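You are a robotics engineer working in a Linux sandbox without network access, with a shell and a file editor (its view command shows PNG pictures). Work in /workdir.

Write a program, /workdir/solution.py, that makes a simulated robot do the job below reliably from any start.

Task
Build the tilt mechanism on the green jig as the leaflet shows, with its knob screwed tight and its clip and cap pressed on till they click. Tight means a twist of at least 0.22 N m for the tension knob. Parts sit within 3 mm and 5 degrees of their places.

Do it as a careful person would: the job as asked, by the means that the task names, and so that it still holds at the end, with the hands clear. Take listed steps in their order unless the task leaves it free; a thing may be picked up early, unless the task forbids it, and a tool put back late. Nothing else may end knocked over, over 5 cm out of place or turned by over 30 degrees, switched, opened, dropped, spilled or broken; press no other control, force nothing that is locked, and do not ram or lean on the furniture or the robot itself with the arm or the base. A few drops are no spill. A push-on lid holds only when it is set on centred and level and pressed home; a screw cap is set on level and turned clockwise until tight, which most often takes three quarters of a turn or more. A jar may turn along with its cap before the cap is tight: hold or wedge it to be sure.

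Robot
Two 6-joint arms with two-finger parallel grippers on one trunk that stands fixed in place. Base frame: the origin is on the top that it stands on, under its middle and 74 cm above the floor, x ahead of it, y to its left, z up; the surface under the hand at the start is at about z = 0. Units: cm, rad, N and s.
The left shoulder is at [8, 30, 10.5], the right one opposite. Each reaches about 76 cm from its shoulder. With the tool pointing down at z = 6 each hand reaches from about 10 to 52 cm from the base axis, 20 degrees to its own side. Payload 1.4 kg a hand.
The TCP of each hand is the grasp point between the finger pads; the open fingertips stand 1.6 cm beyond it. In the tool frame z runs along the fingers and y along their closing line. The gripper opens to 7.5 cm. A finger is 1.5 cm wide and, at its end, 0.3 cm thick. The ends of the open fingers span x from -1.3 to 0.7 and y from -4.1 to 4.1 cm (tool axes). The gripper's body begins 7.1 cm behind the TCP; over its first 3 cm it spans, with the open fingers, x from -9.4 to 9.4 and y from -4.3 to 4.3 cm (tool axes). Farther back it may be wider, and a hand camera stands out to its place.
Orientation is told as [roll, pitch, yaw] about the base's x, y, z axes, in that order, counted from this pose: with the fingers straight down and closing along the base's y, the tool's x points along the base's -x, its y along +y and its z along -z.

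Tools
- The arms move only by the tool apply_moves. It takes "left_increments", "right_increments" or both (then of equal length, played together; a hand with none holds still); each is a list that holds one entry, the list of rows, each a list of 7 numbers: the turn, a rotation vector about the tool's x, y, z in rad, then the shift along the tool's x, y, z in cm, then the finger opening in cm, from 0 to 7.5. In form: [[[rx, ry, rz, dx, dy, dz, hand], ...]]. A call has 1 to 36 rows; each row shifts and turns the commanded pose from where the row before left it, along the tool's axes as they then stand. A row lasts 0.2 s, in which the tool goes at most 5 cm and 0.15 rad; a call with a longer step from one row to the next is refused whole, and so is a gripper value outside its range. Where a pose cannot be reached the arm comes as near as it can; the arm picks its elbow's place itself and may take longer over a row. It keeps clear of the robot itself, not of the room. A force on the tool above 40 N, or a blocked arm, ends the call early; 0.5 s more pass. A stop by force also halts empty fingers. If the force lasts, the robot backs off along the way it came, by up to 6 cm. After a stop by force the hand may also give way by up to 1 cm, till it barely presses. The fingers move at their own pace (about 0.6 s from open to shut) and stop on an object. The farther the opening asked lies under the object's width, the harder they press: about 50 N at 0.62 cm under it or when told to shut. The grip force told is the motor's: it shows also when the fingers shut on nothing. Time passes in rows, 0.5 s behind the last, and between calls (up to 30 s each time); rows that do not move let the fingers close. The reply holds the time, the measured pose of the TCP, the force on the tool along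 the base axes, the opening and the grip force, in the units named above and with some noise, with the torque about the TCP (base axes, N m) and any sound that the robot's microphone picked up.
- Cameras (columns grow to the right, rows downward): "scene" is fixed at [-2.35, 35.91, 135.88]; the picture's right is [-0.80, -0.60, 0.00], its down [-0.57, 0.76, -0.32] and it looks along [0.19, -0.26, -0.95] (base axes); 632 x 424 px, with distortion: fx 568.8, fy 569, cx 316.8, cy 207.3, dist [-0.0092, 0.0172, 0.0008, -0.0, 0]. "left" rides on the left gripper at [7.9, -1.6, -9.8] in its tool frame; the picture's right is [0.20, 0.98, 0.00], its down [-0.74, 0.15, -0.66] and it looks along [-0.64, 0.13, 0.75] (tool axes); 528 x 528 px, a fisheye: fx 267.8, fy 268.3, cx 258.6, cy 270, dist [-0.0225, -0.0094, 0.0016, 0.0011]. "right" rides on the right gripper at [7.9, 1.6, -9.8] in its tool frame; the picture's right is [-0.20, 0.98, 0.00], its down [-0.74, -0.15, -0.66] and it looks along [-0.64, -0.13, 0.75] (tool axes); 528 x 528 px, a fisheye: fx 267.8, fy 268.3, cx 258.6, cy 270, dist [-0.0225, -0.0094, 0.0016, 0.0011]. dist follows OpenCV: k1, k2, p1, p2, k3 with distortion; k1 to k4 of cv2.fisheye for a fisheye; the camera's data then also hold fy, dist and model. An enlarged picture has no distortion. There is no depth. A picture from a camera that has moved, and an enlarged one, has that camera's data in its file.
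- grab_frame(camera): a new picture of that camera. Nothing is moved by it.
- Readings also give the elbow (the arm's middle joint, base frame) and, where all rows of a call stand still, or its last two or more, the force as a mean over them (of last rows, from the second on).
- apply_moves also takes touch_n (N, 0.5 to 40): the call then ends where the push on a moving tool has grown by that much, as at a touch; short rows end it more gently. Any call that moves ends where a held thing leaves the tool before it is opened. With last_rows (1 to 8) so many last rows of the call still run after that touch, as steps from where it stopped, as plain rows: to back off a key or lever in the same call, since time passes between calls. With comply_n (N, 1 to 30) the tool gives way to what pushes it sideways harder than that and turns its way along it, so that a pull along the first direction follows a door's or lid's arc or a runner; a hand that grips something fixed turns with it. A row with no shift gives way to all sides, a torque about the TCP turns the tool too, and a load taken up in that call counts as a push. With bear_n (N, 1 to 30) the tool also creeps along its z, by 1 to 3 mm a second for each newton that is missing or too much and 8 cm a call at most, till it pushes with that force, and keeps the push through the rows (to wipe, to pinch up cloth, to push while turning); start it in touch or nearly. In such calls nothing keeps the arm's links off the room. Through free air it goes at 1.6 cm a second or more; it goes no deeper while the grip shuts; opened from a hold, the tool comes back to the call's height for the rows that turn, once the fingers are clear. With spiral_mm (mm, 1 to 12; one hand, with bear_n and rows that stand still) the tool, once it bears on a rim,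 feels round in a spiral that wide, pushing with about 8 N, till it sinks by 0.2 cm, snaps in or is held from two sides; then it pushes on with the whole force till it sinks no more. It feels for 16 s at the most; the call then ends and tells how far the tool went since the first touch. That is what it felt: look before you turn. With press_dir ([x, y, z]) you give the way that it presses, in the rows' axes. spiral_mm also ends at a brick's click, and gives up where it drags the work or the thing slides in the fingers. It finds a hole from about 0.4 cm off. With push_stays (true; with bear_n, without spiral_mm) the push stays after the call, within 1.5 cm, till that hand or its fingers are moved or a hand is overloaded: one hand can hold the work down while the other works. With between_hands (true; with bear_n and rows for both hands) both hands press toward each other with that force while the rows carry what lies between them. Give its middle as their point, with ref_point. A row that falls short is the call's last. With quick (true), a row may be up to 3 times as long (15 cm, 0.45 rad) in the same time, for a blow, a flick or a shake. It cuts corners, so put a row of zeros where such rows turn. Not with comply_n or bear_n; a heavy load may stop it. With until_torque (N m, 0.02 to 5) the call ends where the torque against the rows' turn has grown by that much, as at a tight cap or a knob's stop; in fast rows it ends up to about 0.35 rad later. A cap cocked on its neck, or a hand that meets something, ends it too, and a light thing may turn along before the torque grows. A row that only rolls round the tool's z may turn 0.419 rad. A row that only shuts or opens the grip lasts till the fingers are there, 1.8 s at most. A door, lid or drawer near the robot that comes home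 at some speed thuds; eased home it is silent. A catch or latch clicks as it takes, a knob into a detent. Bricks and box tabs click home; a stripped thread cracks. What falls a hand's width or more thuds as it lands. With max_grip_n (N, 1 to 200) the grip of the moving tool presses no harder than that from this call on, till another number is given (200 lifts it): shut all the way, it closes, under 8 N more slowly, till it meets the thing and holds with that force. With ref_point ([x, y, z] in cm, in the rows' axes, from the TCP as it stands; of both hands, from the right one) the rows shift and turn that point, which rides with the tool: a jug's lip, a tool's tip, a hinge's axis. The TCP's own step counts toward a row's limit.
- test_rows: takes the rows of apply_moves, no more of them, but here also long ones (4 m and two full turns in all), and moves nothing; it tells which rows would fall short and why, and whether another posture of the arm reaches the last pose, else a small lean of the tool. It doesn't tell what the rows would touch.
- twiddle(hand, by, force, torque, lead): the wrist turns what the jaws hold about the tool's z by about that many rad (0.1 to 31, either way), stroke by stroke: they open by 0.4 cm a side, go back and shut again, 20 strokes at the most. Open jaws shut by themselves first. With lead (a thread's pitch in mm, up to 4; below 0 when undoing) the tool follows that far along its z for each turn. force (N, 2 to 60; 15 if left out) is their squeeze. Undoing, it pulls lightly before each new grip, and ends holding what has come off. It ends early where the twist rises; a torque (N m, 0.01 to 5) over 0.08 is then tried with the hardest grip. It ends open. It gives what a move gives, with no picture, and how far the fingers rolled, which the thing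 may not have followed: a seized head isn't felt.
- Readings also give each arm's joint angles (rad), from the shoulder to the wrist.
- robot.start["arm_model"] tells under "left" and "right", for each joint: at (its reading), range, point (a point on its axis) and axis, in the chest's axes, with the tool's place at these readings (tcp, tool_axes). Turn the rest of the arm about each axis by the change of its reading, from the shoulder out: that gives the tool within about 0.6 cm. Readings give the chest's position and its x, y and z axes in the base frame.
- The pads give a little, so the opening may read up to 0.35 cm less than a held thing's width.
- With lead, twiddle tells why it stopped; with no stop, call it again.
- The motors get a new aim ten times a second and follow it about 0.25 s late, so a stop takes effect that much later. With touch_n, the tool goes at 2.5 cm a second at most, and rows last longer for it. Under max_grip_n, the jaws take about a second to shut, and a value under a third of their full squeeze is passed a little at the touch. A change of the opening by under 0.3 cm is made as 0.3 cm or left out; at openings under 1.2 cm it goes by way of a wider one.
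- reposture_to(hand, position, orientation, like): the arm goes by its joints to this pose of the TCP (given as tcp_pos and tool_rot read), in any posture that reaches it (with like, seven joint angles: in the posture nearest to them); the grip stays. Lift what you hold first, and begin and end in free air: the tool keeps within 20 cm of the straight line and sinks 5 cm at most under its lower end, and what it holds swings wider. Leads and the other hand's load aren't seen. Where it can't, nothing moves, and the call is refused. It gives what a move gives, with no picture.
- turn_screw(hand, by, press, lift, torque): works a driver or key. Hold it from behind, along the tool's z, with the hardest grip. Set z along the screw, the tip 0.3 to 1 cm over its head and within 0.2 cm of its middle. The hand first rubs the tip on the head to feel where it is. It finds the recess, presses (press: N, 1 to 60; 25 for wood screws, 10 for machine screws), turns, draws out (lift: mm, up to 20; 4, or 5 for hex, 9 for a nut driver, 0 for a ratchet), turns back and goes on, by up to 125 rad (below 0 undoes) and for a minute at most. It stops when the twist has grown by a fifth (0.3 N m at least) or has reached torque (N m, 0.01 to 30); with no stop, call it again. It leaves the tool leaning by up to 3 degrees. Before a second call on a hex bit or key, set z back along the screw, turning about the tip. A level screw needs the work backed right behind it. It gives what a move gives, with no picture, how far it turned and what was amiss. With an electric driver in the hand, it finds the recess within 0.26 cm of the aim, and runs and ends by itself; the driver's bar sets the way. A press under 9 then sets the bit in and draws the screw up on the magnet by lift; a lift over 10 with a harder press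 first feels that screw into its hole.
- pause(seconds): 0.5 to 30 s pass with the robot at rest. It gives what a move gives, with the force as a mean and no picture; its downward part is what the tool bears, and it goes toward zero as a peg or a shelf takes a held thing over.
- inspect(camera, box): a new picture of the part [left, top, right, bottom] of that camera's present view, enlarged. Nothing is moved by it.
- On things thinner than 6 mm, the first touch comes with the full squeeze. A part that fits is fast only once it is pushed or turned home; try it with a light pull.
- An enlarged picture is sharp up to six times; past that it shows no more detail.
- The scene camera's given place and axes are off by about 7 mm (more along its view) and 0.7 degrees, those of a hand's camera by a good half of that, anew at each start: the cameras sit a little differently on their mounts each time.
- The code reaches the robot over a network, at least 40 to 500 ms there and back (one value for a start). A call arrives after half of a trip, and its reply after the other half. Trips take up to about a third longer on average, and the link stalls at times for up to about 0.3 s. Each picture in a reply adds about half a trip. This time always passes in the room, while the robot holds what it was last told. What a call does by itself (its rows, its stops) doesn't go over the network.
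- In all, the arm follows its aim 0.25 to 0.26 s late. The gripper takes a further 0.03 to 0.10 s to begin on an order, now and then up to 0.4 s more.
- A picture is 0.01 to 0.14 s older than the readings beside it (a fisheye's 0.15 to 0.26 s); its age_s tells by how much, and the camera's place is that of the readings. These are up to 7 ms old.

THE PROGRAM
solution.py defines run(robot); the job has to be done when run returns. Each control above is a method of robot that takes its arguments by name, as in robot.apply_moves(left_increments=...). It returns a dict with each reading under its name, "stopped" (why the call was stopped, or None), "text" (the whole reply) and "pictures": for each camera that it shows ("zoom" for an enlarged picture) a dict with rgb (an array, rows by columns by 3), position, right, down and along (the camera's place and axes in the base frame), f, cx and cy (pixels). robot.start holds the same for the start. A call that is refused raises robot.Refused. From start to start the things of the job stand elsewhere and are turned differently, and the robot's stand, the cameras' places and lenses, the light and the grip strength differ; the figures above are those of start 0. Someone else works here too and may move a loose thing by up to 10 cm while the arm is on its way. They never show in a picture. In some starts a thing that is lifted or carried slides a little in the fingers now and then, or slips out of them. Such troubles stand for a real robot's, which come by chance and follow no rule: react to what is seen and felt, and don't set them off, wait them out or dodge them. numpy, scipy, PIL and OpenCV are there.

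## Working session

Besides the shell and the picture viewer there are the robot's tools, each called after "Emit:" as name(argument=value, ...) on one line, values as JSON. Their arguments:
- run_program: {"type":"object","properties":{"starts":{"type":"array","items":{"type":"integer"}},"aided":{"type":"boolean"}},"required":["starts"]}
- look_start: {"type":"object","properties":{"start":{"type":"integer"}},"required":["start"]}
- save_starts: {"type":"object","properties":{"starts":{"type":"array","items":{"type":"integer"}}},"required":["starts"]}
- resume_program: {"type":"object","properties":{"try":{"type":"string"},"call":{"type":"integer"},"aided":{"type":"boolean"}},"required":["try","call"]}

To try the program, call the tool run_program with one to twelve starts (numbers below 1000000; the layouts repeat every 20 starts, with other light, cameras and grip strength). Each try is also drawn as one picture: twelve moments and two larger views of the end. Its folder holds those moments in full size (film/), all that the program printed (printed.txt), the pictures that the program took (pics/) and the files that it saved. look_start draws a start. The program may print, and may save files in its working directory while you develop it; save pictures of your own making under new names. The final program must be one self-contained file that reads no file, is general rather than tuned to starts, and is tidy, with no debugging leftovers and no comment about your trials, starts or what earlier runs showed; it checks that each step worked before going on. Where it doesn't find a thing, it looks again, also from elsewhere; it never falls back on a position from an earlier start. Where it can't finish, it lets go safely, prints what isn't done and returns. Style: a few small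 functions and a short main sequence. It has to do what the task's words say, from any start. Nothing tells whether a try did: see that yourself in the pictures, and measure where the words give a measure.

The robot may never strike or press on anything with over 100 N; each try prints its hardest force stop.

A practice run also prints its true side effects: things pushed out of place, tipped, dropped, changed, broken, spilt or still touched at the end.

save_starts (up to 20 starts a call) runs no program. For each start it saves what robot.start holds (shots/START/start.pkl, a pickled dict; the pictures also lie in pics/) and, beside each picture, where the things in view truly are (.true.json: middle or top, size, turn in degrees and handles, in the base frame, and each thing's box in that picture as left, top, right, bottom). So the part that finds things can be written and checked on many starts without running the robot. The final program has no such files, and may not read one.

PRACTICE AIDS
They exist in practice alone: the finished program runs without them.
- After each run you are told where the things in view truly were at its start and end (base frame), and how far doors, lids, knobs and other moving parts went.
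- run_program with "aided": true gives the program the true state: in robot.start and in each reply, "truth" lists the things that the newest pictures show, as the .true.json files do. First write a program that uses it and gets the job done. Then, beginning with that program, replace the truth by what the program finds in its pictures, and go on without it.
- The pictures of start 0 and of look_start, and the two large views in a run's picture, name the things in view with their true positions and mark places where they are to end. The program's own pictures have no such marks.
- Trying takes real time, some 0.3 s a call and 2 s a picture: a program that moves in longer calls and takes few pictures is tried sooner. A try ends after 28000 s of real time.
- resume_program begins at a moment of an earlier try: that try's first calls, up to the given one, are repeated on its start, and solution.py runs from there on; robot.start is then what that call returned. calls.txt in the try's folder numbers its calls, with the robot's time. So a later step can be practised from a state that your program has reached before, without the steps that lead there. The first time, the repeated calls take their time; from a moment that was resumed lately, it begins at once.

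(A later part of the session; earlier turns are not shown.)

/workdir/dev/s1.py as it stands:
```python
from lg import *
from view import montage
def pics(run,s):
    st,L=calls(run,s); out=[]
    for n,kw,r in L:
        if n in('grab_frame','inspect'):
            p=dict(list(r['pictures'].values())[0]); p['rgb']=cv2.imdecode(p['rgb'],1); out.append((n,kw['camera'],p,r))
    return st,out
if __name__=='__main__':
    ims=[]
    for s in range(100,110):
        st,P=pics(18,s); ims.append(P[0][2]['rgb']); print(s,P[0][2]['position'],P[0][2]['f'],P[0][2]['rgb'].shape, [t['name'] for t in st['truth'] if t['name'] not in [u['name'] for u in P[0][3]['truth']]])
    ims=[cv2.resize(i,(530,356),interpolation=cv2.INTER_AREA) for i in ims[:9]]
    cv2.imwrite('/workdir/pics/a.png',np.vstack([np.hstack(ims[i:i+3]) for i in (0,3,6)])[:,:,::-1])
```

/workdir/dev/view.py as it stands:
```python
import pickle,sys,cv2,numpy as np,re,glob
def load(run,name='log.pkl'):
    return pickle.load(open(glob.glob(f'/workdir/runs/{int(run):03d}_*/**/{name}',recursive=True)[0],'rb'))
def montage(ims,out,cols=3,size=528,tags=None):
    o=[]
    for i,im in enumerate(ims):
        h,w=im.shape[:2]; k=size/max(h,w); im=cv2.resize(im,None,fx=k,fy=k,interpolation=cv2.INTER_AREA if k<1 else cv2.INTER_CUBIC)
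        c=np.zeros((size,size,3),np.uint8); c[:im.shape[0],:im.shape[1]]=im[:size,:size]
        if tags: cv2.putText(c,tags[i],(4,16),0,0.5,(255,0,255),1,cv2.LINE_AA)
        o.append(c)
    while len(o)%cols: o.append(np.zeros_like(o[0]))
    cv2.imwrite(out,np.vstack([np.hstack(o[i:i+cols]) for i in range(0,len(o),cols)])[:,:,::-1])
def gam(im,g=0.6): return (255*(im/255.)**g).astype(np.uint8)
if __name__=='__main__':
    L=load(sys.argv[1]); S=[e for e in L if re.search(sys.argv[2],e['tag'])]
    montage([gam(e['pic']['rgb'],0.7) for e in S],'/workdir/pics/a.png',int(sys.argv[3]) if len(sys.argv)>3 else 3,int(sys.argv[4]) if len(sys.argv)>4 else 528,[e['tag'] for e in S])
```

```bash
cd /workdir/runs; grep -h "real time" 020*/notes.txt; grep -v "push\|press\|guess\|view\|fingers\|turned\|  jig\|refit" 020_start110/notes.txt | cut -c1-190 | sed -n '14,200p'
```

```text
 700 real time 724.32 cpu 71.89
 134 real time 117.60 cpu 20.59
 938 real time 1144.82 cpu 60.56
 650 real time 674.17 cpu 55.34
  19 examine spring cup scene 0.73 144.00 [-7.13 -41.91 -0.01] -0.37 RIGHT 0.03 0.0
  20 examine spring cup scene 0.35 69.20 [-18.71 0.66 0.01] -0.37 WRONG 44.11 0.0
  21 examine thrust disc scene 0.81 78.83 [-18.63 0.59 -0.02] -0.37 RIGHT 0.03 0.0
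  22 examine rubber stop scene 0.87 59.11 [-18.75 22.06 -0.01] -0.37 RIGHT 0.08 0.0
  68 flaws [-0.17 -0.54 -0.11 -0.19 0.12 0.51 -0.00 -1.07 -0.10 -0.01 0.09 -0.65 0.05 0.50 0.26 0.09 -0.01 -0.86 -0.31 -0.78 0.34 -0.73 -0.51 -0.62]
  91 flaws [0.38 -0.23 -0.14 -1.36 0.53 1.01 0.00 -0.24 -0.08 0.00 -0.22 0.00 -0.52 0.76 -0.09 -0.02 0.63 0.17 -0.18 -0.97 -0.28 -1.17 -0.37 0.01]
  91 CHECKPOINT rubber stop
  91 plan rubber stop 0.18 left 2.20 0.52 0.15 [0.00 7.40 1.30]
  97 examine rubber stop left 0.87 68.88 [-18.91 22.17 0.00] -0.37 RIGHT 0.27 0.0
  97 hover [0.12 -0.14 -0.00 -0.16 0.11 0.01]
 100 sight rubber stop 0.94 [0.17 -0.13 0.00 -0.03 0.03 0.04] 0.04
 106 grip 1.98 14.60 [-2.60 0.10 -0.80] [0.27 -0.00 1.96]
 109 CHECKPOINT rubber stop held
 114 align miss [0.20 -0.04 0.73]
 119 align miss [0.05 0.02 -0.05]
 129 FED rubber stop -0.05 False [-0.22 -0.45 0.12 0.02 0.03 -0.05] TRUE [-0.10 7.40 2.00] yaw -153.0 tilt 0
 134 sight rubber stop 1.00 [-0.02 -0.10 -0.00 0.01 0.03 0.08] 1.06
 134 CONFIRM rubber stop 1.00 [-0.02 -0.10 -0.00 0.01 0.03 0.08] TRUE [0.00 7.40 2.00] yaw -153.0 tilt 0
 134 CHECKPOINT height lever
 134 plan height lever 3.57 left 1.97 -0.23 0.25 [-10.00 20.00 0.00]
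 139 examine height lever left 0.62 143.14 [1.48 46.72 -0.03] 166.31 RIGHT 1.00 -0.7
 140 examine height lever left 0.60 138.06 [1.34 46.75 -0.02] 166.33 RIGHT 1.14 -0.7
 141 examine height lever left 0.18 39.95 [8.66 46.30 -0.02] 167.18 WRONG 6.23 0.2
 142 examine height lever left 0.49 109.89 [13.38 15.94 0.03] 88.15 WRONG 35.18 -78.8
 143 examine height lever left 0.49 91.86 [13.24 11.36 0.03] -91.67 WRONG 28.81 101.3
 143 hover [0.05 0.17 -0.27 -0.93 0.25 -0.04]
 146 sight height lever 0.76 [0.10 0.31 -0.03 -0.09 -0.02 -0.06] -0.09
 153 grip 2.11 58.90 [0.10 0.60 0.30] [0.32 0.00 1.91]
 167 plan height lever 1.32 left 1.97 -1.57 0.15 [0.00 4.02 1.30]
 172 examine height lever left 0.50 116.20 [-10.02 20.52 0.03] -90.43 RIGHT 0.20 -0.4
 173 examine height lever left 0.52 121.10 [-10.01 20.56 0.12] -90.36 RIGHT 0.25 -0.4
 175 examine height lever left 0.14 34.64 [-7.42 31.63 0.01] -138.41 WRONG 11.25 -48.4
 175 hover [0.43 0.04 -0.36 -0.01 0.56 0.12]
 179 sight height lever 0.66 [-0.21 -0.02 -0.06 0.03 -0.11 -0.00] 0.12
 183 grip 2.11 58.10 [-3.00 0.30 0.90] [0.18 -0.00 1.90]
 187 CHECKPOINT height lever held
 192 align miss [0.20 -0.26 0.86]
 197 align miss [-0.03 -0.00 -0.06]
 207 FED height lever 0.22 False [-0.20 -0.13 -0.21 0.01 0.02 0.22] TRUE [-5.50 4.10 2.00] yaw -90.0 tilt 0
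 212 sight height lever 0.53 [-0.00 -0.13 -0.52 -0.04 -0.07 -0.02] 0.96
 212 CONFIRM height lever 0.53 [-0.00 -0.13 -0.52 -0.04 -0.07 -0.02] TRUE [-5.40 4.00 2.00] yaw -90.0 tilt 0
 212 CHECKPOINT rocker housing
 212 plan rocker housing 0.43 left 3.73 0.92 0.35 [0.00 -6.20 2.80]
 217 examine rocker housing left 0.80 317.57 [14.62 33.84 -0.18] 7.50 RIGHT 0.58 -0.5
 217 hover [0.26 0.13 -0.18 -0.50 0.14 -0.19]
 220 sight rocker housing 0.88 [0.29 0.54 0.37 -0.10 0.24 -0.25] -0.43
 225 grip 3.66 58.20 [4.80 0.10 3.70] [-5.50 -7.17 6.87]
 228 CHECKPOINT rocker housing held
 233 align miss [-0.47 0.34 -0.00]
 242 align miss [-0.02 0.06 0.10]
 267 align miss [-0.25 0.41 0.19]
 275 align miss [0.10 -0.08 0.25]
 281 align miss [-0.01 -0.10 0.08]
 300 align miss [-0.09 0.12 0.37]
 305 align miss [0.03 0.02 0.01]
 330 align miss [-0.19 0.21 0.12]
 340 align miss [-0.06 -0.11 0.27]
 346 align miss [-0.05 -0.12 0.20]
 356 align miss [-0.02 0.09 0.01]
 378 align miss [-0.07 0.15 -0.11]
 388 align miss [-0.06 0.09 0.04]
 401 FED rocker housing 0.08 False [-0.35 -0.74 -0.18 -0.01 0.05 0.08] TRUE [0.10 0.00 5.40] yaw -90.0 tilt 0
 406 sight rocker housing 0.91 [0.06 -0.54 0.37 0.25 0.31 0.11] 2.59
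 406 CONFIRM rocker housing 0.91 [0.06 -0.54 0.37 0.25 0.31 0.11] TRUE [0.10 0.00 5.40] yaw -90.0 tilt 0
 406 CHECKPOINT pivot pin
 406 plan pivot pin 1.57 right 1.80 -0.39 0.45 [-3.30 -0.47 4.00]
 412 examine pivot pin right 0.84 154.49 [-0.03 -22.57 2.59] -22.26 RIGHT 0.14 -0.3
 412 hover [0.01 0.03 -0.07 0.02 -0.09 -0.00]
 416 sight pivot pin 0.84 [0.00 0.01 0.05 -0.02 0.06 -0.00] 2.59
 419 grip 1.67 58.10 [1.10 1.30 1.30] [-0.92 -0.00 1.54]
 422 CHECKPOINT pivot pin held
 427 align miss [-0.82 -0.07 -0.01]
 438 align miss [0.09 0.01 0.02]
 475 FED pivot pin 0.13 False [-0.86 1.04 0.16 -0.13 0.04 0.03] TRUE [-0.10 -0.50 4.00] yaw -90.0 tilt 91
 480 sight pivot pin 0.76 [-0.00 0.01 0.02 -0.28 0.18 0.01] 4.03
 480 CONFIRM pivot pin 0.76 [-0.00 0.01 0.02 -0.28 0.18 0.01] TRUE [-0.10 -0.50 3.90] yaw -90.0 tilt 90
 480 CHECKPOINT pin clip
 480 plan pin clip 2.76 right 2.37 -0.33 0.65 [3.85 -0.47 1.30]
 485 examine pin clip right 0.55 84.10 [1.45 -28.42 1.00] -20.87 RIGHT 0.12 1.1
 486 examine pin clip right 0.50 71.94 [4.60 -28.50 1.00] 72.29 WRONG 3.20 -85.7
 486 hover [-0.02 -0.03 -2.17 -0.43 0.39 -0.00]
 489 sight pin clip 0.60 [-0.06 0.02 -1.04 0.02 -0.08 0.04] 1.04
 494 grip 2.33 57.20 [-2.40 -1.30 -0.50] [2.95 0.00 5.23]
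 497 CHECKPOINT pin clip held
 502 align miss [-0.48 0.05 0.11]
 509 align miss [0.11 -0.03 0.24]
 515 align miss [-0.01 0.07 -0.00]
 530    >> apply_moves heard: snap
 534 FED pin clip -0.00 True [0.14 2.26 1.00 -0.03 -0.00 -0.00] TRUE [3.80 -0.60 4.10] yaw -88.0 tilt 1
 539 sight pin clip 0.90 [-0.07 -0.07 1.94 0.00 0.19 0.10] 1.31
 539 CONFIRM pin clip 0.90 [-0.07 -0.07 1.94 0.00 0.19 0.10] TRUE [3.80 -0.60 4.10] yaw -88.0 tilt 0
 539 CHECKPOINT spring cup
 539 plan spring cup 1.23 right 4.20 -0.27 0.45 [0.00 -6.20 5.38]
 544 examine spring cup right 0.02 3.81 [-4.10 -43.78 0.01] -0.37 WRONG 10.88 0.0
 545 examine spring cup right 0.87 168.21 [-10.20 -34.76 -0.01] -0.37 RIGHT 0.11 0.0
 545 hover [-0.11 -0.11 -0.00 -3.07 7.15 -0.00]
 545 plan spring cup 1.25 right 4.20 -0.27 0.45 [0.00 -6.20 5.38]
 550 examine spring cup right 0.83 161.92 [-10.17 -34.74 0.01] -0.37 RIGHT 0.09 0.0
 550 hover [-0.10 -0.11 -0.00 0.03 0.01 0.02]
 553 sight spring cup 0.92 [0.05 0.04 0.00 0.01 -0.02 -0.02] -0.01
 558 grip 4.09 57.50 [1.40 1.00 1.40] [0.39 -0.00 1.89]
 561 CHECKPOINT spring cup held
 566 align miss [-0.20 -0.02 0.21]
 571 align miss [-0.06 -0.01 0.12]
 593 FED spring cup 0.03 False [0.02 -0.16 -0.08 0.06 0.06 0.03] TRUE [0.00 -6.20 6.00] yaw -41.0 tilt 0
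 598 sight spring cup 0.85 [0.07 -0.06 -0.00 0.19 -0.08 0.11] 5.43
 598 CONFIRM spring cup 0.85 [0.07 -0.06 -0.00 0.19 -0.08 0.11] TRUE [0.00 -6.20 6.00] yaw -41.0 tilt 0
 598 CHECKPOINT tension spring
 598 plan tension spring 1.10 left 3.40 -1.32 0.35 [0.00 -6.20 5.68]
 605 examine tension spring left 0.61 88.54 [-19.54 -21.58 -0.04] -0.37 RIGHT 0.40 0.0
 606 examine tension spring left 0.62 90.69 [-19.52 -21.60 -0.05] -0.37 RIGHT 0.44 0.0
 606 hover [0.12 0.12 -0.00 0.24 -0.41 -0.04]
 609 sight tension spring 0.64 [-0.20 0.02 0.00 0.03 0.09 -0.21] -0.25
 615 grip 3.29 57.80 [-0.90 3.20 0.50] [0.62 0.01 2.86]
 618 CHECKPOINT tension spring held
 623 align miss [-0.28 0.02 0.51]
 628 align miss [-0.05 -0.14 0.14]
 638 align miss [-0.11 0.16 -0.13]
 645 align miss [0.07 -0.01 -0.11]
 667 FED tension spring 0.03 False [-1.67 -0.98 0.17 -0.31 0.48 0.03] TRUE [0.00 -6.10 7.70] yaw 164.0 tilt 1
 672 sight tension spring 0.72 [-0.03 0.03 0.00 0.25 0.23 -0.04] 5.20
 672 CONFIRM tension spring 0.72 [-0.03 0.03 0.00 0.25 0.23 -0.04] TRUE [0.00 -6.10 7.70] yaw 164.0 tilt 0
 672 CHECKPOINT thrust disc
 672 plan thrust disc 0.95 left 3.80 -0.79 0.35 [0.00 -6.20 9.68]
 677 examine thrust disc left 0.77 72.00 [-18.54 0.25 0.13] -0.37 RIGHT 0.38 0.0
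 677 hover [-0.11 -0.08 0.00 0.09 -0.34 0.15]
 681 sight thrust disc 0.90 [-0.21 -0.08 -0.00 -0.03 0.12 0.03] 0.15
 689 grip 3.66 58.00 [-1.90 2.20 -0.40] [0.23 -0.00 1.82]
 692 CHECKPOINT thrust disc held
 697 align miss [-0.40 -0.11 0.63]
 703 align miss [-0.08 -0.08 -0.07]
 715 FED thrust disc 0.05 False [-0.35 -0.53 -0.03 -0.00 0.01 0.05] TRUE [0.00 -6.30 10.10] yaw -156.0 tilt 0
 720 sight thrust disc 0.95 [-0.16 -0.22 -0.00 -0.00 -0.03 0.17] 9.41
 720 CONFIRM thrust disc 0.95 [-0.16 -0.22 -0.00 -0.00 -0.03 0.17] TRUE [0.00 -6.30 10.10] yaw -156.0 tilt 0
 720 CHECKPOINT tension knob
 720 plan tension knob 0.47 right 4.99 0.53 0.45 [0.00 -6.20 10.58]
 726 examine tension knob right 0.56 116.80 [18.06 -27.41 -0.12] -12.52 RIGHT 0.21 1.5
 727 examine tension knob right 0.56 116.77 [18.08 -27.40 -0.12] -13.46 RIGHT 0.22 0.5
 727 hover [-0.18 0.35 1.80 0.15 -0.02 -0.11]
 730 sight tension knob 0.71 [0.14 -0.52 -0.95 0.11 0.30 0.01] -0.11
 735 grip 4.84 57.90 [-6.60 -1.40 0.70] [0.49 0.00 2.13]
 738 CHECKPOINT tension knob held
 743 align miss [-0.29 0.19 0.60]
 748 align miss [-0.02 -0.05 -0.08]
 760 FED tension knob 0.70 False [0.18 0.10 0.38 0.21 0.20 0.70] TRUE [0.00 -6.30 12.80] yaw 90.0 tilt 0
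 760 stroke 26 1.60
 876    >> apply_moves stopped in row 7 (right hand): the torque grew by the amount asked; the commanded pose is now the measured one
 878    twist [-0.30 -0.04 0.24] [0.08 0.30 -2.46 0.02 0.06 -0.24] 4.46
 880    twist [-0.25 -0.01 0.46] [0.16 0.39 -3.46 0.00 0.07 -0.24] 4.46
 882    twist [-0.20 -0.02 0.49] [0.25 0.46 -3.82 -0.02 0.08 -0.23] 4.46
 884    twist [0.03 0.02 0.63] [0.30 0.39 -4.41 0.01 0.06 -0.24] 4.46
 889 sight tension knob 0.28 [-0.07 0.07 -0.19 -0.06 0.20 0.07] 10.55
 889 CONFIRM tension knob 0.28 [-0.07 0.07 -0.19 -0.06 0.20 0.07] TRUE [0.00 -6.30 12.10] yaw 61.0 tilt 0
 889 CHECKPOINT knob cap
 889 plan knob cap 1.53 left 3.20 -0.27 0.45 [0.00 -6.20 12.80]
 895 examine knob cap left 0.80 110.47 [-16.58 7.46 0.18] -0.37 RIGHT 0.22 0.0
 895 hover [-0.16 -0.33 -0.00 0.01 -0.12 0.19]
 900 sight knob cap 0.88 [-0.09 -0.11 -0.00 -0.05 -0.07 0.01] 0.19
 906 grip 3.04 57.90 [-0.90 0.90 0.00] [0.72 0.00 2.49]
 909 CHECKPOINT knob cap held
 914 align miss [-0.18 0.10 0.41]
 923 align miss [0.04 0.09 -0.06]
 928    >> apply_moves heard: snap
 932 FED knob cap 0.04 True [-0.51 -0.20 -0.05 -0.02 0.06 0.04] TRUE [0.00 -6.30 13.70] yaw -78.0 tilt 0
 937 sight knob cap 0.47 [0.13 -0.17 -0.00 0.09 -0.16 0.07] 12.34
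 937 CONFIRM knob cap 0.47 [0.13 -0.17 -0.00 0.09 -0.16 0.07] TRUE [0.00 -6.30 13.70] yaw -78.0 tilt 0
 938 real time 1144.82 cpu 60.56
```

```bash
cd /workdir/runs; grep -v "push\|press\|view\|fingers\|turned\|  jig\|refit" 020_start102/notes.txt | cut -c1-170 | sed -n '/CHECKPOINT spring cup/,$p' | head -32; grep "cup" 020_start102/notes.txt | head -8; echo; cut -c1-200 020_start118/notes.txt | sed -n '/CHECKPOINT height lever held/,/TROUBLE/p' | head -60; grep "lever\|flaws" 020_start106/notes.txt | cut -c1-200
```

```text
 476 CHECKPOINT spring cup
 476 plan spring cup 1.14 left 4.20 -0.52 0.45 [0.00 -6.20 5.38]
 481 examine spring cup left 0.43 83.19 [6.09 -17.21 -0.06] 0.47 RIGHT 0.51 0.0
 481 guess spring cup 0.40 [6.47 -17.50 0.00]
 482 examine spring cup left 0.46 89.55 [5.95 -17.18 0.06] 0.47 RIGHT 0.64 0.0
 486 guess spring cup 0.65 [6.80 -17.50 0.00]
 487 examine spring cup scene 0.76 149.65 [6.52 -17.56 -0.03] 0.47 RIGHT 0.07 0.0
 487 plan spring cup 1.14 left 4.20 -0.52 0.45 [0.00 -6.20 5.38]
 493 examine spring cup left 0.44 86.16 [6.20 -17.14 -0.08] 0.47 RIGHT 0.48 0.0
 493 guess spring cup 0.41 [6.47 -17.50 0.00]
 494 examine spring cup left 0.42 81.35 [6.15 -17.12 -0.05] 0.47 RIGHT 0.52 0.0
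 494 guess spring cup 0.21 [32.24 -30.62 0.00]
 495 examine spring cup left 0.17 20.34 [27.87 -30.12 -0.03] 0.47 WRONG 24.82 0.0
 499 guess spring cup 0.65 [6.80 -17.50 0.00]
 500 examine spring cup scene 0.77 151.67 [6.52 -17.56 -0.03] 0.47 RIGHT 0.07 0.0
 500 plan spring cup 1.14 left 4.20 -0.52 0.45 [0.00 -6.20 5.38]
 506 examine spring cup left 0.41 79.97 [6.06 -17.08 -0.02] 0.47 RIGHT 0.61 0.0
 506 guess spring cup 0.41 [6.47 -17.50 0.00]
 507 examine spring cup left 0.47 91.14 [5.99 -17.06 0.04] 0.47 RIGHT 0.67 0.0
 507 guess spring cup 0.23 [32.24 -30.62 0.00]
 508 examine spring cup left 0.18 15.22 [32.37 -30.87 0.00] 0.47 WRONG 29.12 0.0
 512 guess spring cup 0.66 [6.80 -17.50 0.00]
 513 examine spring cup scene 0.76 149.59 [6.52 -17.56 -0.03] 0.47 RIGHT 0.07 0.0
 513 plan spring cup 1.14 left 4.20 -0.52 0.45 [0.00 -6.20 5.38]
 519 examine spring cup left 0.43 83.79 [6.05 -17.12 0.01] 0.47 RIGHT 0.59 0.0
 519 guess spring cup 0.41 [6.47 -17.50 0.00]
 520 examine spring cup left 0.45 87.27 [5.95 -16.98 -0.01] 0.47 RIGHT 0.75 0.0
 520 guess spring cup 0.23 [32.24 -30.62 0.00]
 521 examine spring cup left 0.15 19.54 [26.96 -29.99 -0.04] 0.47 WRONG 23.97 0.0
 525 guess spring cup 0.65 [6.80 -17.50 0.00]
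 526 examine spring cup scene 0.76 148.86 [6.52 -17.56 -0.03] 0.47 RIGHT 0.07 0.0
 526 plan spring cup 1.14 left 4.20 -0.52 0.45 [0.00 -6.20 5.38]
  19 guess spring cup 0.66 [6.80 -17.50 0.00]
  20 examine spring cup scene 0.76 150.05 [6.52 -17.56 -0.03] 0.47 RIGHT 0.07 0.0
 476 CHECKPOINT spring cup
 476 plan spring cup 1.14 left 4.20 -0.52 0.45 [0.00 -6.20 5.38]
 481 examine spring cup left 0.43 83.19 [6.09 -17.21 -0.06] 0.47 RIGHT 0.51 0.0
 481 guess spring cup 0.40 [6.47 -17.50 0.00]
 482 examine spring cup left 0.46 89.55 [5.95 -17.18 0.06] 0.47 RIGHT 0.64 0.0
 486 guess spring cup 0.65 [6.80 -17.50 0.00]

 199 CHECKPOINT height lever held
 204    jig 0.89 463.81 [0.43 -0.10 0.18 -0.17 0.16 -0.05]
 204    refit 0.53 162.17 [0.08 -0.22 -0.04 -0.01 -0.01 -0.01] slid 0.70 214.57 [0.38 0.06 0.08 0.18 -0.01 -0.27] TAKEN
 204 align miss [-0.29 -0.04 0.46]
 210    jig 0.92 484.56 [0.45 0.01 -0.01 -0.10 0.01 -0.04]
 210    refit 0.66 202.21 [0.08 0.09 0.08 0.02 -0.01 -0.01] slid 0.66 201.90 [0.49 0.30 0.02 0.07 -0.01 -0.08] 
 210 align miss [-0.07 0.12 -0.04]
 216    jig 0.90 473.32 [0.40 -0.01 -0.03 -0.11 0.02 -0.12]
 216    refit 0.67 203.58 [0.07 0.07 0.04 0.01 -0.00 -0.01] slid 0.68 206.84 [0.59 0.41 -0.04 0.12 0.01 -0.14] 
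 216 align miss [-0.08 -0.02 0.09]
 216    push 1.79 lag 0.00 off [0.02 0.10 -0.07 -0.07 -0.03 1.79] [1.20 0.90 -0.40] 2.13
 217    push 1.46 lag 0.16 off [-0.06 0.34 -0.11 -0.10 -0.12 1.46] [1.50 2.20 3.40] 2.13
 218    push 1.35 lag 0.45 off [0.02 0.10 -0.07 -0.19 -0.06 1.35] [3.90 2.70 10.10] 2.13
 219    push 1.36 lag 0.45 off [-0.06 0.34 0.12 -0.18 -0.02 1.36] [2.40 3.00 8.80] 2.13
 220    push 1.35 lag 0.45 off [-0.09 -0.00 0.14 -0.17 -0.05 1.35] [-5.70 -4.10 3.80] 2.13
 221    push 1.33 lag 0.44 off [0.06 -0.18 0.19 -0.24 0.00 1.33] [-4.70 -5.00 5.00] 2.13
 222    push 1.35 lag 0.46 off [0.11 -0.19 -0.02 -0.12 -0.10 1.35] [-6.60 -5.70 2.00] 2.13
 223    push 1.37 lag 0.47 off [-0.25 0.06 0.09 -0.11 -0.05 1.37] [2.90 3.20 7.30] 2.13
 224    push 1.36 lag 0.47 off [-0.06 -0.17 0.05 -0.12 -0.06 1.36] [3.90 3.90 8.40] 2.13
 225    push 1.35 lag 0.46 off [0.25 0.10 0.22 -0.17 -0.00 1.35] [3.90 2.60 9.50] 2.13
 226    push 1.35 lag 0.46 off [0.29 -0.08 0.24 -0.21 0.05 1.35] [-4.80 -5.50 5.10] 2.13
 227    push 1.31 lag 0.42 off [0.13 0.04 0.08 -0.15 0.02 1.31] [-7.30 -6.20 4.10] 2.13
 232    jig 0.92 480.15 [0.37 0.01 0.11 -0.18 0.08 -0.09]
 232    refit 0.68 208.68 [0.13 -0.03 0.10 0.01 0.00 -0.01] slid 0.69 206.70 [0.53 0.26 0.04 0.08 0.01 -0.10] 
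 232 align miss [-0.27 -0.03 0.24]
 238    jig 0.91 479.55 [0.25 0.04 0.13 -0.17 0.06 -0.13]
 238    refit 0.66 202.69 [0.11 -0.04 -0.03 0.00 0.00 -0.01] slid 0.67 202.33 [0.54 0.26 -0.08 0.09 0.01 -0.12] 
 238 align miss [-0.05 0.01 0.04]
 238    push 1.74 lag 0.00 off [-0.27 -0.28 -0.05 -0.05 0.01 1.74] [-3.60 -5.20 -2.80] 2.13
 239    push 1.48 lag 0.24 off [-0.18 -0.40 -0.13 0.00 0.05 1.48] [3.50 2.70 5.30] 2.13
 240    push 1.40 lag 0.48 off [-0.07 -0.46 0.01 -0.05 0.07 1.40] [4.00 4.30 9.00] 2.13
 241    push 1.37 lag 0.45 off [-0.21 -0.80 -0.11 -0.00 0.03 1.37] [2.40 3.00 11.00] 2.13
 242    push 1.39 lag 0.47 off [-0.10 -0.80 0.03 -0.04 0.08 1.39] [-3.00 -4.10 2.80] 2.13
 243    push 1.37 lag 0.45 off [-0.30 -0.68 -0.03 0.05 0.04 1.37] [-5.80 -6.40 3.20] 2.13
 244    push 1.36 lag 0.45 off [-0.15 -0.85 0.08 0.02 0.07 1.37] [-5.00 -4.50 4.20] 2.13
 245    push 1.37 lag 0.45 off [-0.37 -0.84 0.07 0.05 0.06 1.37] [3.10 4.30 10.10] 2.13
 246    push 1.38 lag 0.46 off [-0.48 -0.78 -0.01 0.07 0.07 1.39] [3.50 3.90 9.40] 2.13
 247    push 1.41 lag 0.49 off [-0.06 -0.45 0.07 0.07 0.09 1.41] [2.60 3.00 7.30] 2.13
 248    push 1.38 lag 0.47 off [0.17 -0.81 -0.01 0.05 0.09 1.38] [-5.90 -6.80 3.10] 2.13
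 249    push 1.38 lag 0.47 off [0.01 -0.80 0.18 0.00 0.16 1.38] [-5.10 -5.10 2.90] 2.13
 254    jig 0.89 467.89 [0.27 0.09 0.01 -0.10 0.02 -0.13]
 254    refit 0.69 210.43 [0.09 0.04 0.08 0.01 0.00 -0.02] slid 0.67 202.45 [0.42 0.26 0.04 0.07 0.01 -0.09] 
 254 align miss [-0.32 0.17 0.37]
 260    jig 0.91 477.70 [0.35 0.06 0.03 -0.13 -0.01 -0.14]
 260    refit 0.69 209.15 [0.14 0.01 -0.03 0.01 0.00 -0.01] slid 0.70 209.79 [0.46 0.16 -0.08 0.04 0.00 -0.05] 
 260 align miss [-0.01 0.08 -0.03]
 260    push 1.67 lag 0.00 off [-0.24 -0.14 -0.09 -0.01 0.08 1.67] [-4.60 -4.20 -2.40] 2.13
 261    push 1.45 lag 0.27 off [-0.38 0.04 -0.03 -0.06 0.03 1.45] [2.30 2.90 7.00] 2.13
 262    push 1.36 lag 0.46 off [-0.33 -0.02 -0.01 -0.09 0.05 1.36] [-2.60 -3.20 7.80] 2.13
 263    push 1.34 lag 0.46 off [0.04 -0.26 0.10 -0.11 0.04 1.34] [2.40 2.80 12.10] 2.13
 264    push 1.36 lag 0.47 off [0.06 -0.03 0.15 -0.08 0.06 1.36] [-6.30 -6.60 4.30] 2.13
 265    push 1.34 lag 0.46 off [0.26 -0.26 0.16 -0.06 0.03 1.34] [-5.50 -5.80 7.00] 2.13
 266    push 1.36 lag 0.48 off [0.03 -0.37 0.22 -0.06 0.06 1.36] [-5.70 -5.30 4.10] 2.13
 267    push 1.38 lag 0.48 off [-0.45 -0.23 0.14 -0.00 0.06 1.38] [2.10 2.30 10.70] 2.13
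 268    push 1.39 lag 0.50 off [-0.24 -0.36 0.15 0.02 0.04 1.39] [2.00 3.30 10.10] 2.13
 269    push 1.39 lag 0.50 off [0.17 -0.03 0.18 -0.03 0.11 1.39] [2.60 3.10 10.70] 2.13
 270    push 1.36 lag 0.49 off [0.43 -0.26 0.32 -0.04 0.09 1.36] [-4.80 -5.00 4.10] 2.13
 271    push 1.37 lag 0.49 off [0.21 -0.25 0.32 -0.04 0.12 1.37] [-6.20 -5.70 4.00] 2.13
 276    jig 0.90 472.97 [0.39 0.02 0.04 -0.16 0.05 -0.08]
 276    refit 0.68 203.49 [0.07 -0.05 0.07 0.01 0.00 -0.01] slid 0.68 202.32 [0.57 0.11 -0.04 0.05 0.00 -0.07] 
  15 guess height lever 0.55 [13.99 36.27 0.00]
  16 examine height lever scene 0.46 113.17 [13.96 36.00 0.01] -58.94 RIGHT 0.17 -0.9
  66 flaws [0.16 -0.60 -0.35 -1.32 0.22 -0.30 -0.00 -1.13 -0.32 0.19 -0.04 -0.24 0.78 0.89 0.33 0.15 -0.66 -0.56 -0.26 -0.78 0.35 -1.20 -0.34 -0.42]
  89 flaws [-0.09 0.12 0.27 1.24 0.54 -0.74 -0.00 -0.04 -0.10 -0.37 -0.15 0.01 -0.51 0.48 0.21 0.07 0.35 -0.76 -0.84 -2.23 0.07 0.31 -0.09 -0.03]
 131 CHECKPOINT height lever
 131 TROUBLE no hand can take the height lever where it lies
 132 TROUBLE no hand can take the height lever where it lies
 133 TROUBLE no hand can take the height lever where it lies
```

```bash
cd /workdir/dev; python3 - <<'EOF'
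from s1 import *
import glob,re
ims=[]
for f in ['102/ov/0481','102/ov/0493','118/ov/0199','118/ov/0216','118/ov/0238','110/ov/0281']:
    ims+=[cv2.imread(g)[:,:,::-1] for g in sorted(glob.glob('/workdir/runs/020_start'+f+'*'))[:2]]
montage(ims[:9],'/workdir/pics/a.png',3,560)
EOF
cut -c1-170 ../runs/020_start110/notes.txt | sed -n '/^ 242/,/^ 401/p' | grep -v "refit\|  jig"
```

```text
 242 align miss [-0.02 0.06 0.10]
 242    push 6.75 lag 0.00 off [0.02 -0.47 -0.11 0.01 0.07 6.75] [-3.60 0.80 -5.70] 3.66
 243    push 6.34 lag 0.09 off [0.03 -0.32 -0.14 -0.04 0.03 6.34] [6.70 -1.40 3.70] 3.66
 244    push 6.20 lag 0.33 off [-0.41 -0.51 -0.09 -0.09 0.03 6.13] [3.10 2.00 6.40] 3.66
 245    push 6.08 lag 0.43 off [-0.41 -0.52 -0.09 -0.15 0.10 6.01] [2.00 0.90 6.70] 3.66
 246    push 6.00 lag 0.34 off [-0.48 -0.28 -0.28 -0.10 0.09 5.92] [2.60 2.60 6.50] 3.66
 247    push 5.88 lag 0.42 off [-0.49 -0.44 -0.24 -0.15 0.14 5.79] [3.00 3.10 8.10] 3.66
 248    push 5.14 lag -0.13 off [0.51 -0.16 -0.24 -0.05 0.15 5.23] [4.80 -1.60 -0.80] 3.66
 249    push 4.74 lag -0.02 off [0.52 0.00 -0.28 -0.08 0.14 4.84] [4.50 -1.30 -1.10] 3.66
 250    push 4.20 lag -0.06 off [0.51 -0.16 -0.24 -0.08 0.16 4.30] [5.70 -2.20 -1.10] 3.66
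 251    push 3.66 lag -0.10 off [0.51 -0.15 -0.24 -0.05 0.15 3.75] [5.80 -2.60 -1.60] 3.66
 252    push 3.46 lag 0.14 off [0.15 -0.20 -0.32 -0.11 0.13 3.49] [4.60 -0.20 2.60] 3.66
 253    push 3.33 lag 0.35 off [-0.24 -0.20 -0.24 -0.16 0.14 3.29] [2.40 2.20 6.30] 3.66
 254    push 3.23 lag 0.45 off [-0.24 -0.20 -0.24 -0.19 0.15 3.19] [2.30 1.80 8.70] 3.66
 255    push 3.20 lag 0.45 off [-0.06 -0.55 -0.39 -0.20 0.15 3.19] [-4.70 4.10 1.40] 3.66
 256    push 3.20 lag 0.45 off [-0.07 -0.71 -0.53 -0.18 0.14 3.19] [-4.90 5.90 0.60] 3.66
 257    push 3.20 lag 0.44 off [-0.14 -0.47 -0.55 -0.16 0.16 3.18] [-6.10 4.70 0.30] 3.66
 258    push 3.17 lag 0.39 off [-0.22 -0.55 -0.83 -0.12 0.19 3.13] [3.40 2.00 7.40] 3.66
 259    push 3.14 lag 0.51 off [-0.30 -0.63 -0.83 -0.14 0.18 3.09] [3.10 2.30 8.90] 3.66
 260    push 3.13 lag 0.50 off [-0.26 -0.51 -0.62 -0.16 0.19 3.08] [2.90 3.60 8.20] 3.66
 261    push 3.04 lag 0.49 off [0.17 -0.63 -0.60 -0.14 0.14 3.07] [2.20 1.40 9.40] 3.66
 262    push 3.09 lag 0.52 off [0.09 -0.71 -0.03 -0.18 0.21 3.10] [-4.70 2.90 1.90] 3.66
 267 align miss [-0.25 0.41 0.19]
 275 align miss [0.10 -0.08 0.25]
 281 align miss [-0.01 -0.10 0.08]
 281    push 6.73 lag 0.00 off [-0.96 0.04 0.08 0.02 -0.01 6.56] [3.20 -1.60 -1.00] 3.66
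 282    push 6.42 lag 0.16 off [-1.11 0.04 0.16 -0.01 0.09 6.22] [4.60 -2.50 1.90] 3.66
 283    push 6.30 lag 0.35 off [-1.56 -0.07 -0.02 -0.06 -0.06 6.02] [-6.40 3.50 -3.10] 3.66
 284    push 6.29 lag 0.50 off [-1.79 -0.07 0.04 -0.02 -0.11 5.97] [4.60 -0.30 7.80] 3.66
 285    push 6.24 lag 0.39 off [-2.16 -0.27 -0.06 0.04 -0.25 5.85] [2.70 0.30 5.80] 3.66
 286    push 6.19 lag 0.50 off [-2.16 -0.27 -0.06 0.04 -0.26 5.80] [1.20 1.10 6.00] 3.66
 287    push 6.22 lag 0.52 off [-2.19 -0.22 -0.07 0.17 -0.31 5.82] [0.00 0.20 2.50] 3.66
 288    push 6.20 lag 0.46 off [-2.40 -0.51 0.11 0.08 -0.32 5.76] [0.40 -0.10 1.30] 3.66
 289    push 6.17 lag 0.41 off [-2.52 -0.38 -0.05 0.09 -0.37 5.71] [-5.00 4.20 -0.20] 3.66
 290    push 6.19 lag 0.40 off [-2.71 -0.42 -0.09 0.09 -0.41 5.70] [-4.70 4.20 -2.10] 3.66
 291    push 6.16 lag 0.52 off [-2.71 -0.42 -0.09 0.08 -0.41 5.67] [3.90 0.80 6.20] 3.66
 292    push 6.16 lag 0.53 off [-2.63 -0.26 -0.10 0.10 -0.43 5.68] [2.40 0.40 4.70] 3.66
 293    push 6.14 lag 0.51 off [-2.67 -0.23 -0.01 0.11 -0.40 5.66] [3.10 -0.60 6.80] 3.66
 294    push 6.11 lag 0.46 off [-2.78 -0.11 0.00 0.10 -0.39 5.61] [3.80 -0.90 6.90] 3.66
 295    push 6.09 lag 0.51 off [-2.36 -0.39 0.21 0.10 -0.38 5.66] [-5.90 2.90 -1.20] 3.66
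 300 align miss [-0.09 0.12 0.37]
 305 align miss [0.03 0.02 0.01]
 305    push 6.66 lag 0.00 off [0.01 -0.17 -0.22 0.07 0.02 6.66] [-4.10 1.90 -6.50] 3.66
 306    push 6.02 lag -0.12 off [0.22 0.19 -0.19 -0.01 0.08 6.06] [6.30 -2.50 -0.90] 3.66
 307    push 5.52 lag -0.12 off [0.22 0.19 -0.13 -0.03 0.09 5.56] [6.40 -3.10 -0.70] 3.66
 308    push 5.05 lag -0.11 off [0.14 0.11 -0.24 -0.06 0.07 5.08] [5.80 -2.70 -1.20] 3.66
 309    push 4.66 lag 0.01 off [0.22 0.19 -0.19 -0.04 0.08 4.70] [5.40 -3.10 -0.40] 3.66
 310    push 4.12 lag -0.05 off [0.14 0.11 -0.13 -0.05 0.09 4.15] [6.20 -2.60 -1.60] 3.66
 311    push 3.85 lag 0.15 off [0.01 -0.09 -0.12 -0.04 0.10 3.85] [4.60 -3.20 2.50] 3.66
 312    push 3.74 lag 0.37 off [-0.39 -0.24 -0.16 -0.14 0.06 3.67] [5.00 -1.10 5.70] 3.66
 313    push 3.69 lag 0.50 off [-0.39 -0.09 -0.19 -0.13 0.03 3.62] [3.30 0.90 7.10] 3.66
 314    push 3.65 lag 0.39 off [-0.75 -0.04 -0.14 -0.14 0.08 3.51] [5.00 1.60 6.70] 3.66
 315    push 3.59 lag 0.50 off [-0.71 -0.16 -0.12 -0.16 0.08 3.46] [3.80 2.50 8.10] 3.66
 316    push 3.55 lag 0.49 off [-0.58 0.11 -0.14 -0.13 0.11 3.45] [2.60 1.70 6.40] 3.66
 317    push 3.54 lag 0.48 off [-0.56 -0.25 -0.07 -0.14 0.12 3.44] [-6.10 4.80 -0.10] 3.66
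 318    push 3.47 lag 0.39 off [-0.63 -0.09 -0.11 -0.13 0.16 3.35] [-4.20 4.70 -0.50] 3.66
 319    push 3.45 lag 0.53 off [-0.63 -0.09 -0.11 -0.13 0.17 3.33] [0.90 1.80 5.10] 3.66
 320    push 3.35 lag 0.44 off [-0.60 -0.29 -0.19 -0.17 0.16 3.24] [-6.50 6.00 2.20] 3.66
 321    push 3.31 lag 0.40 off [-0.58 -0.04 -0.40 -0.13 0.17 3.20] [-0.20 4.40 3.50] 3.66
 322    push 3.27 lag 0.52 off [-0.55 -0.09 -0.39 -0.17 0.17 3.17] [-4.80 6.30 2.10] 3.66
 323    push 3.19 lag 0.44 off [-0.50 0.03 -0.34 -0.19 0.23 3.09] [5.00 -0.10 9.00] 3.66
 324    push 3.18 lag 0.51 off [-0.11 0.03 -0.27 -0.20 0.18 3.16] [4.50 1.50 7.80] 3.66
 325    push 3.17 lag 0.47 off [-0.22 0.15 0.14 -0.24 0.20 3.13] [-5.30 3.30 2.70] 3.66
 330 align miss [-0.19 0.21 0.12]
 340 align miss [-0.06 -0.11 0.27]
 346 align miss [-0.05 -0.12 0.20]
 356 align miss [-0.02 0.09 0.01]
 356    push 6.66 lag 0.00 off [-0.16 0.26 0.03 0.00 0.09 6.64] [-2.70 1.60 -6.20] 3.66
 357    push 6.51 lag 0.36 off [-0.07 0.50 0.01 0.00 0.13 6.49] [1.60 0.30 -1.50] 3.66
 358    push 6.14 lag 0.19 off [-0.03 0.70 0.11 0.02 0.17 6.13] [5.90 -3.10 -0.30] 3.66
 359    push 5.66 lag 0.08 off [0.01 0.66 0.00 0.00 0.12 5.66] [6.50 -3.50 -0.80] 3.66
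 360    push 5.17 lag 0.08 off [0.14 0.86 -0.00 0.02 0.06 5.19] [9.20 -4.20 1.40] 3.66
 361    push 4.69 lag 0.07 off [0.14 0.70 0.01 0.00 0.07 4.71] [6.10 -3.60 -0.30] 3.66
 362    push 4.34 lag 0.20 off [0.14 0.70 0.01 -0.03 0.08 4.37] [5.80 -2.90 -0.70] 3.66
 363    push 3.98 lag 0.17 off [0.05 0.62 -0.04 -0.03 0.13 3.99] [8.90 -4.50 -0.10] 3.66
 364    push 3.63 lag 0.20 off [0.05 0.62 0.13 -0.00 0.14 3.64] [6.40 -2.80 -0.60] 3.66
 365    push 3.20 lag 0.12 off [0.05 0.62 0.01 -0.02 0.14 3.21] [6.50 -4.30 -1.70] 3.66
 366    push 2.85 lag 0.22 off [0.13 0.70 0.24 0.03 0.19 2.88] [6.80 -3.10 -1.00] 3.66
 367    push 2.49 lag 0.20 off [0.18 0.66 0.14 0.09 0.10 2.52] [4.70 -2.00 -1.30] 3.66
 368    push 2.15 lag 0.21 off [0.17 0.66 0.14 -0.02 0.16 2.19] [7.50 -3.90 -0.60] 3.66
 369    push 1.86 lag 0.25 off [0.14 0.70 0.01 -0.05 0.12 1.89] [6.40 -3.40 -2.40] 3.66
 370    push 1.57 lag 0.25 off [0.05 0.62 0.13 0.03 0.12 1.58] [4.90 -3.30 -1.60] 3.66
 371    push 1.20 lag 0.18 off [0.06 0.62 0.01 0.02 0.06 1.21] [3.60 -0.50 -1.70] 3.66
 372    push 0.79 lag 0.15 off [0.14 0.70 0.01 -0.06 0.13 0.82] [6.70 -2.80 -2.70] 3.66
 373    push 0.51 lag 0.25 off [0.05 0.62 0.01 -0.05 0.07 0.52] [8.00 -4.30 -1.70] 3.66
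 374    push 0.17 lag 0.23 off [0.14 0.70 0.01 -0.01 0.04 0.19] [5.60 -2.60 -2.30] 3.66
 375    push -0.22 lag 0.15 off [0.05 0.62 0.07 0.00 0.10 -0.20] [5.00 -2.80 -2.30] 3.66
 378 align miss [-0.07 0.15 -0.11]
 388 align miss [-0.06 0.09 0.04]
 388    push 2.92 lag 0.00 off [0.12 -0.58 -0.03 -0.06 0.07 2.94] [-4.70 2.30 -5.30] 3.66
 389    push 2.50 lag 0.06 off [0.04 -0.50 -0.05 -0.06 0.09 2.50] [-0.30 -0.60 -2.00] 3.66
 390    push 2.14 lag 0.22 off [0.21 -0.34 -0.05 -0.02 0.10 2.17] [-0.50 0.40 -1.90] 3.66
 391    push 1.59 lag -0.01 off [0.13 -0.42 -0.05 -0.05 0.12 1.61] [3.60 -2.10 -2.20] 3.66
 392    push 1.16 lag 0.06 off [0.13 -0.42 -0.05 -0.05 0.10 1.18] [1.30 -0.50 -1.80] 3.66
 393    push 0.63 lag -0.00 off [0.04 -0.50 -0.05 -0.04 0.09 0.63] [2.70 -1.30 -1.30] 3.66
 394    push 0.16 lag 0.03 off [0.04 -0.50 -0.16 -0.07 0.08 0.16] [1.70 -1.30 -0.40] 3.66
 395    push 0.01 lag 0.34 off [-0.19 -0.26 -0.22 -0.10 0.05 -0.03] [0.60 0.10 3.40] 3.66
 395    press 0.00 0.51 lag 0.10 off [0.00 0.00 0.00 0.00 0.00 0.00] [0.60 0.10 3.40] 3.66
 396    press 0.10 0.51 lag 0.30 off [-0.13 -0.28 0.02 -0.03 0.01 -0.10] [-2.50 3.10 7.20] 3.66
 397    press 0.13 0.51 lag 0.56 off [-0.22 -0.52 0.04 -0.06 0.03 -0.13] [3.20 -0.90 13.40] 3.66
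```

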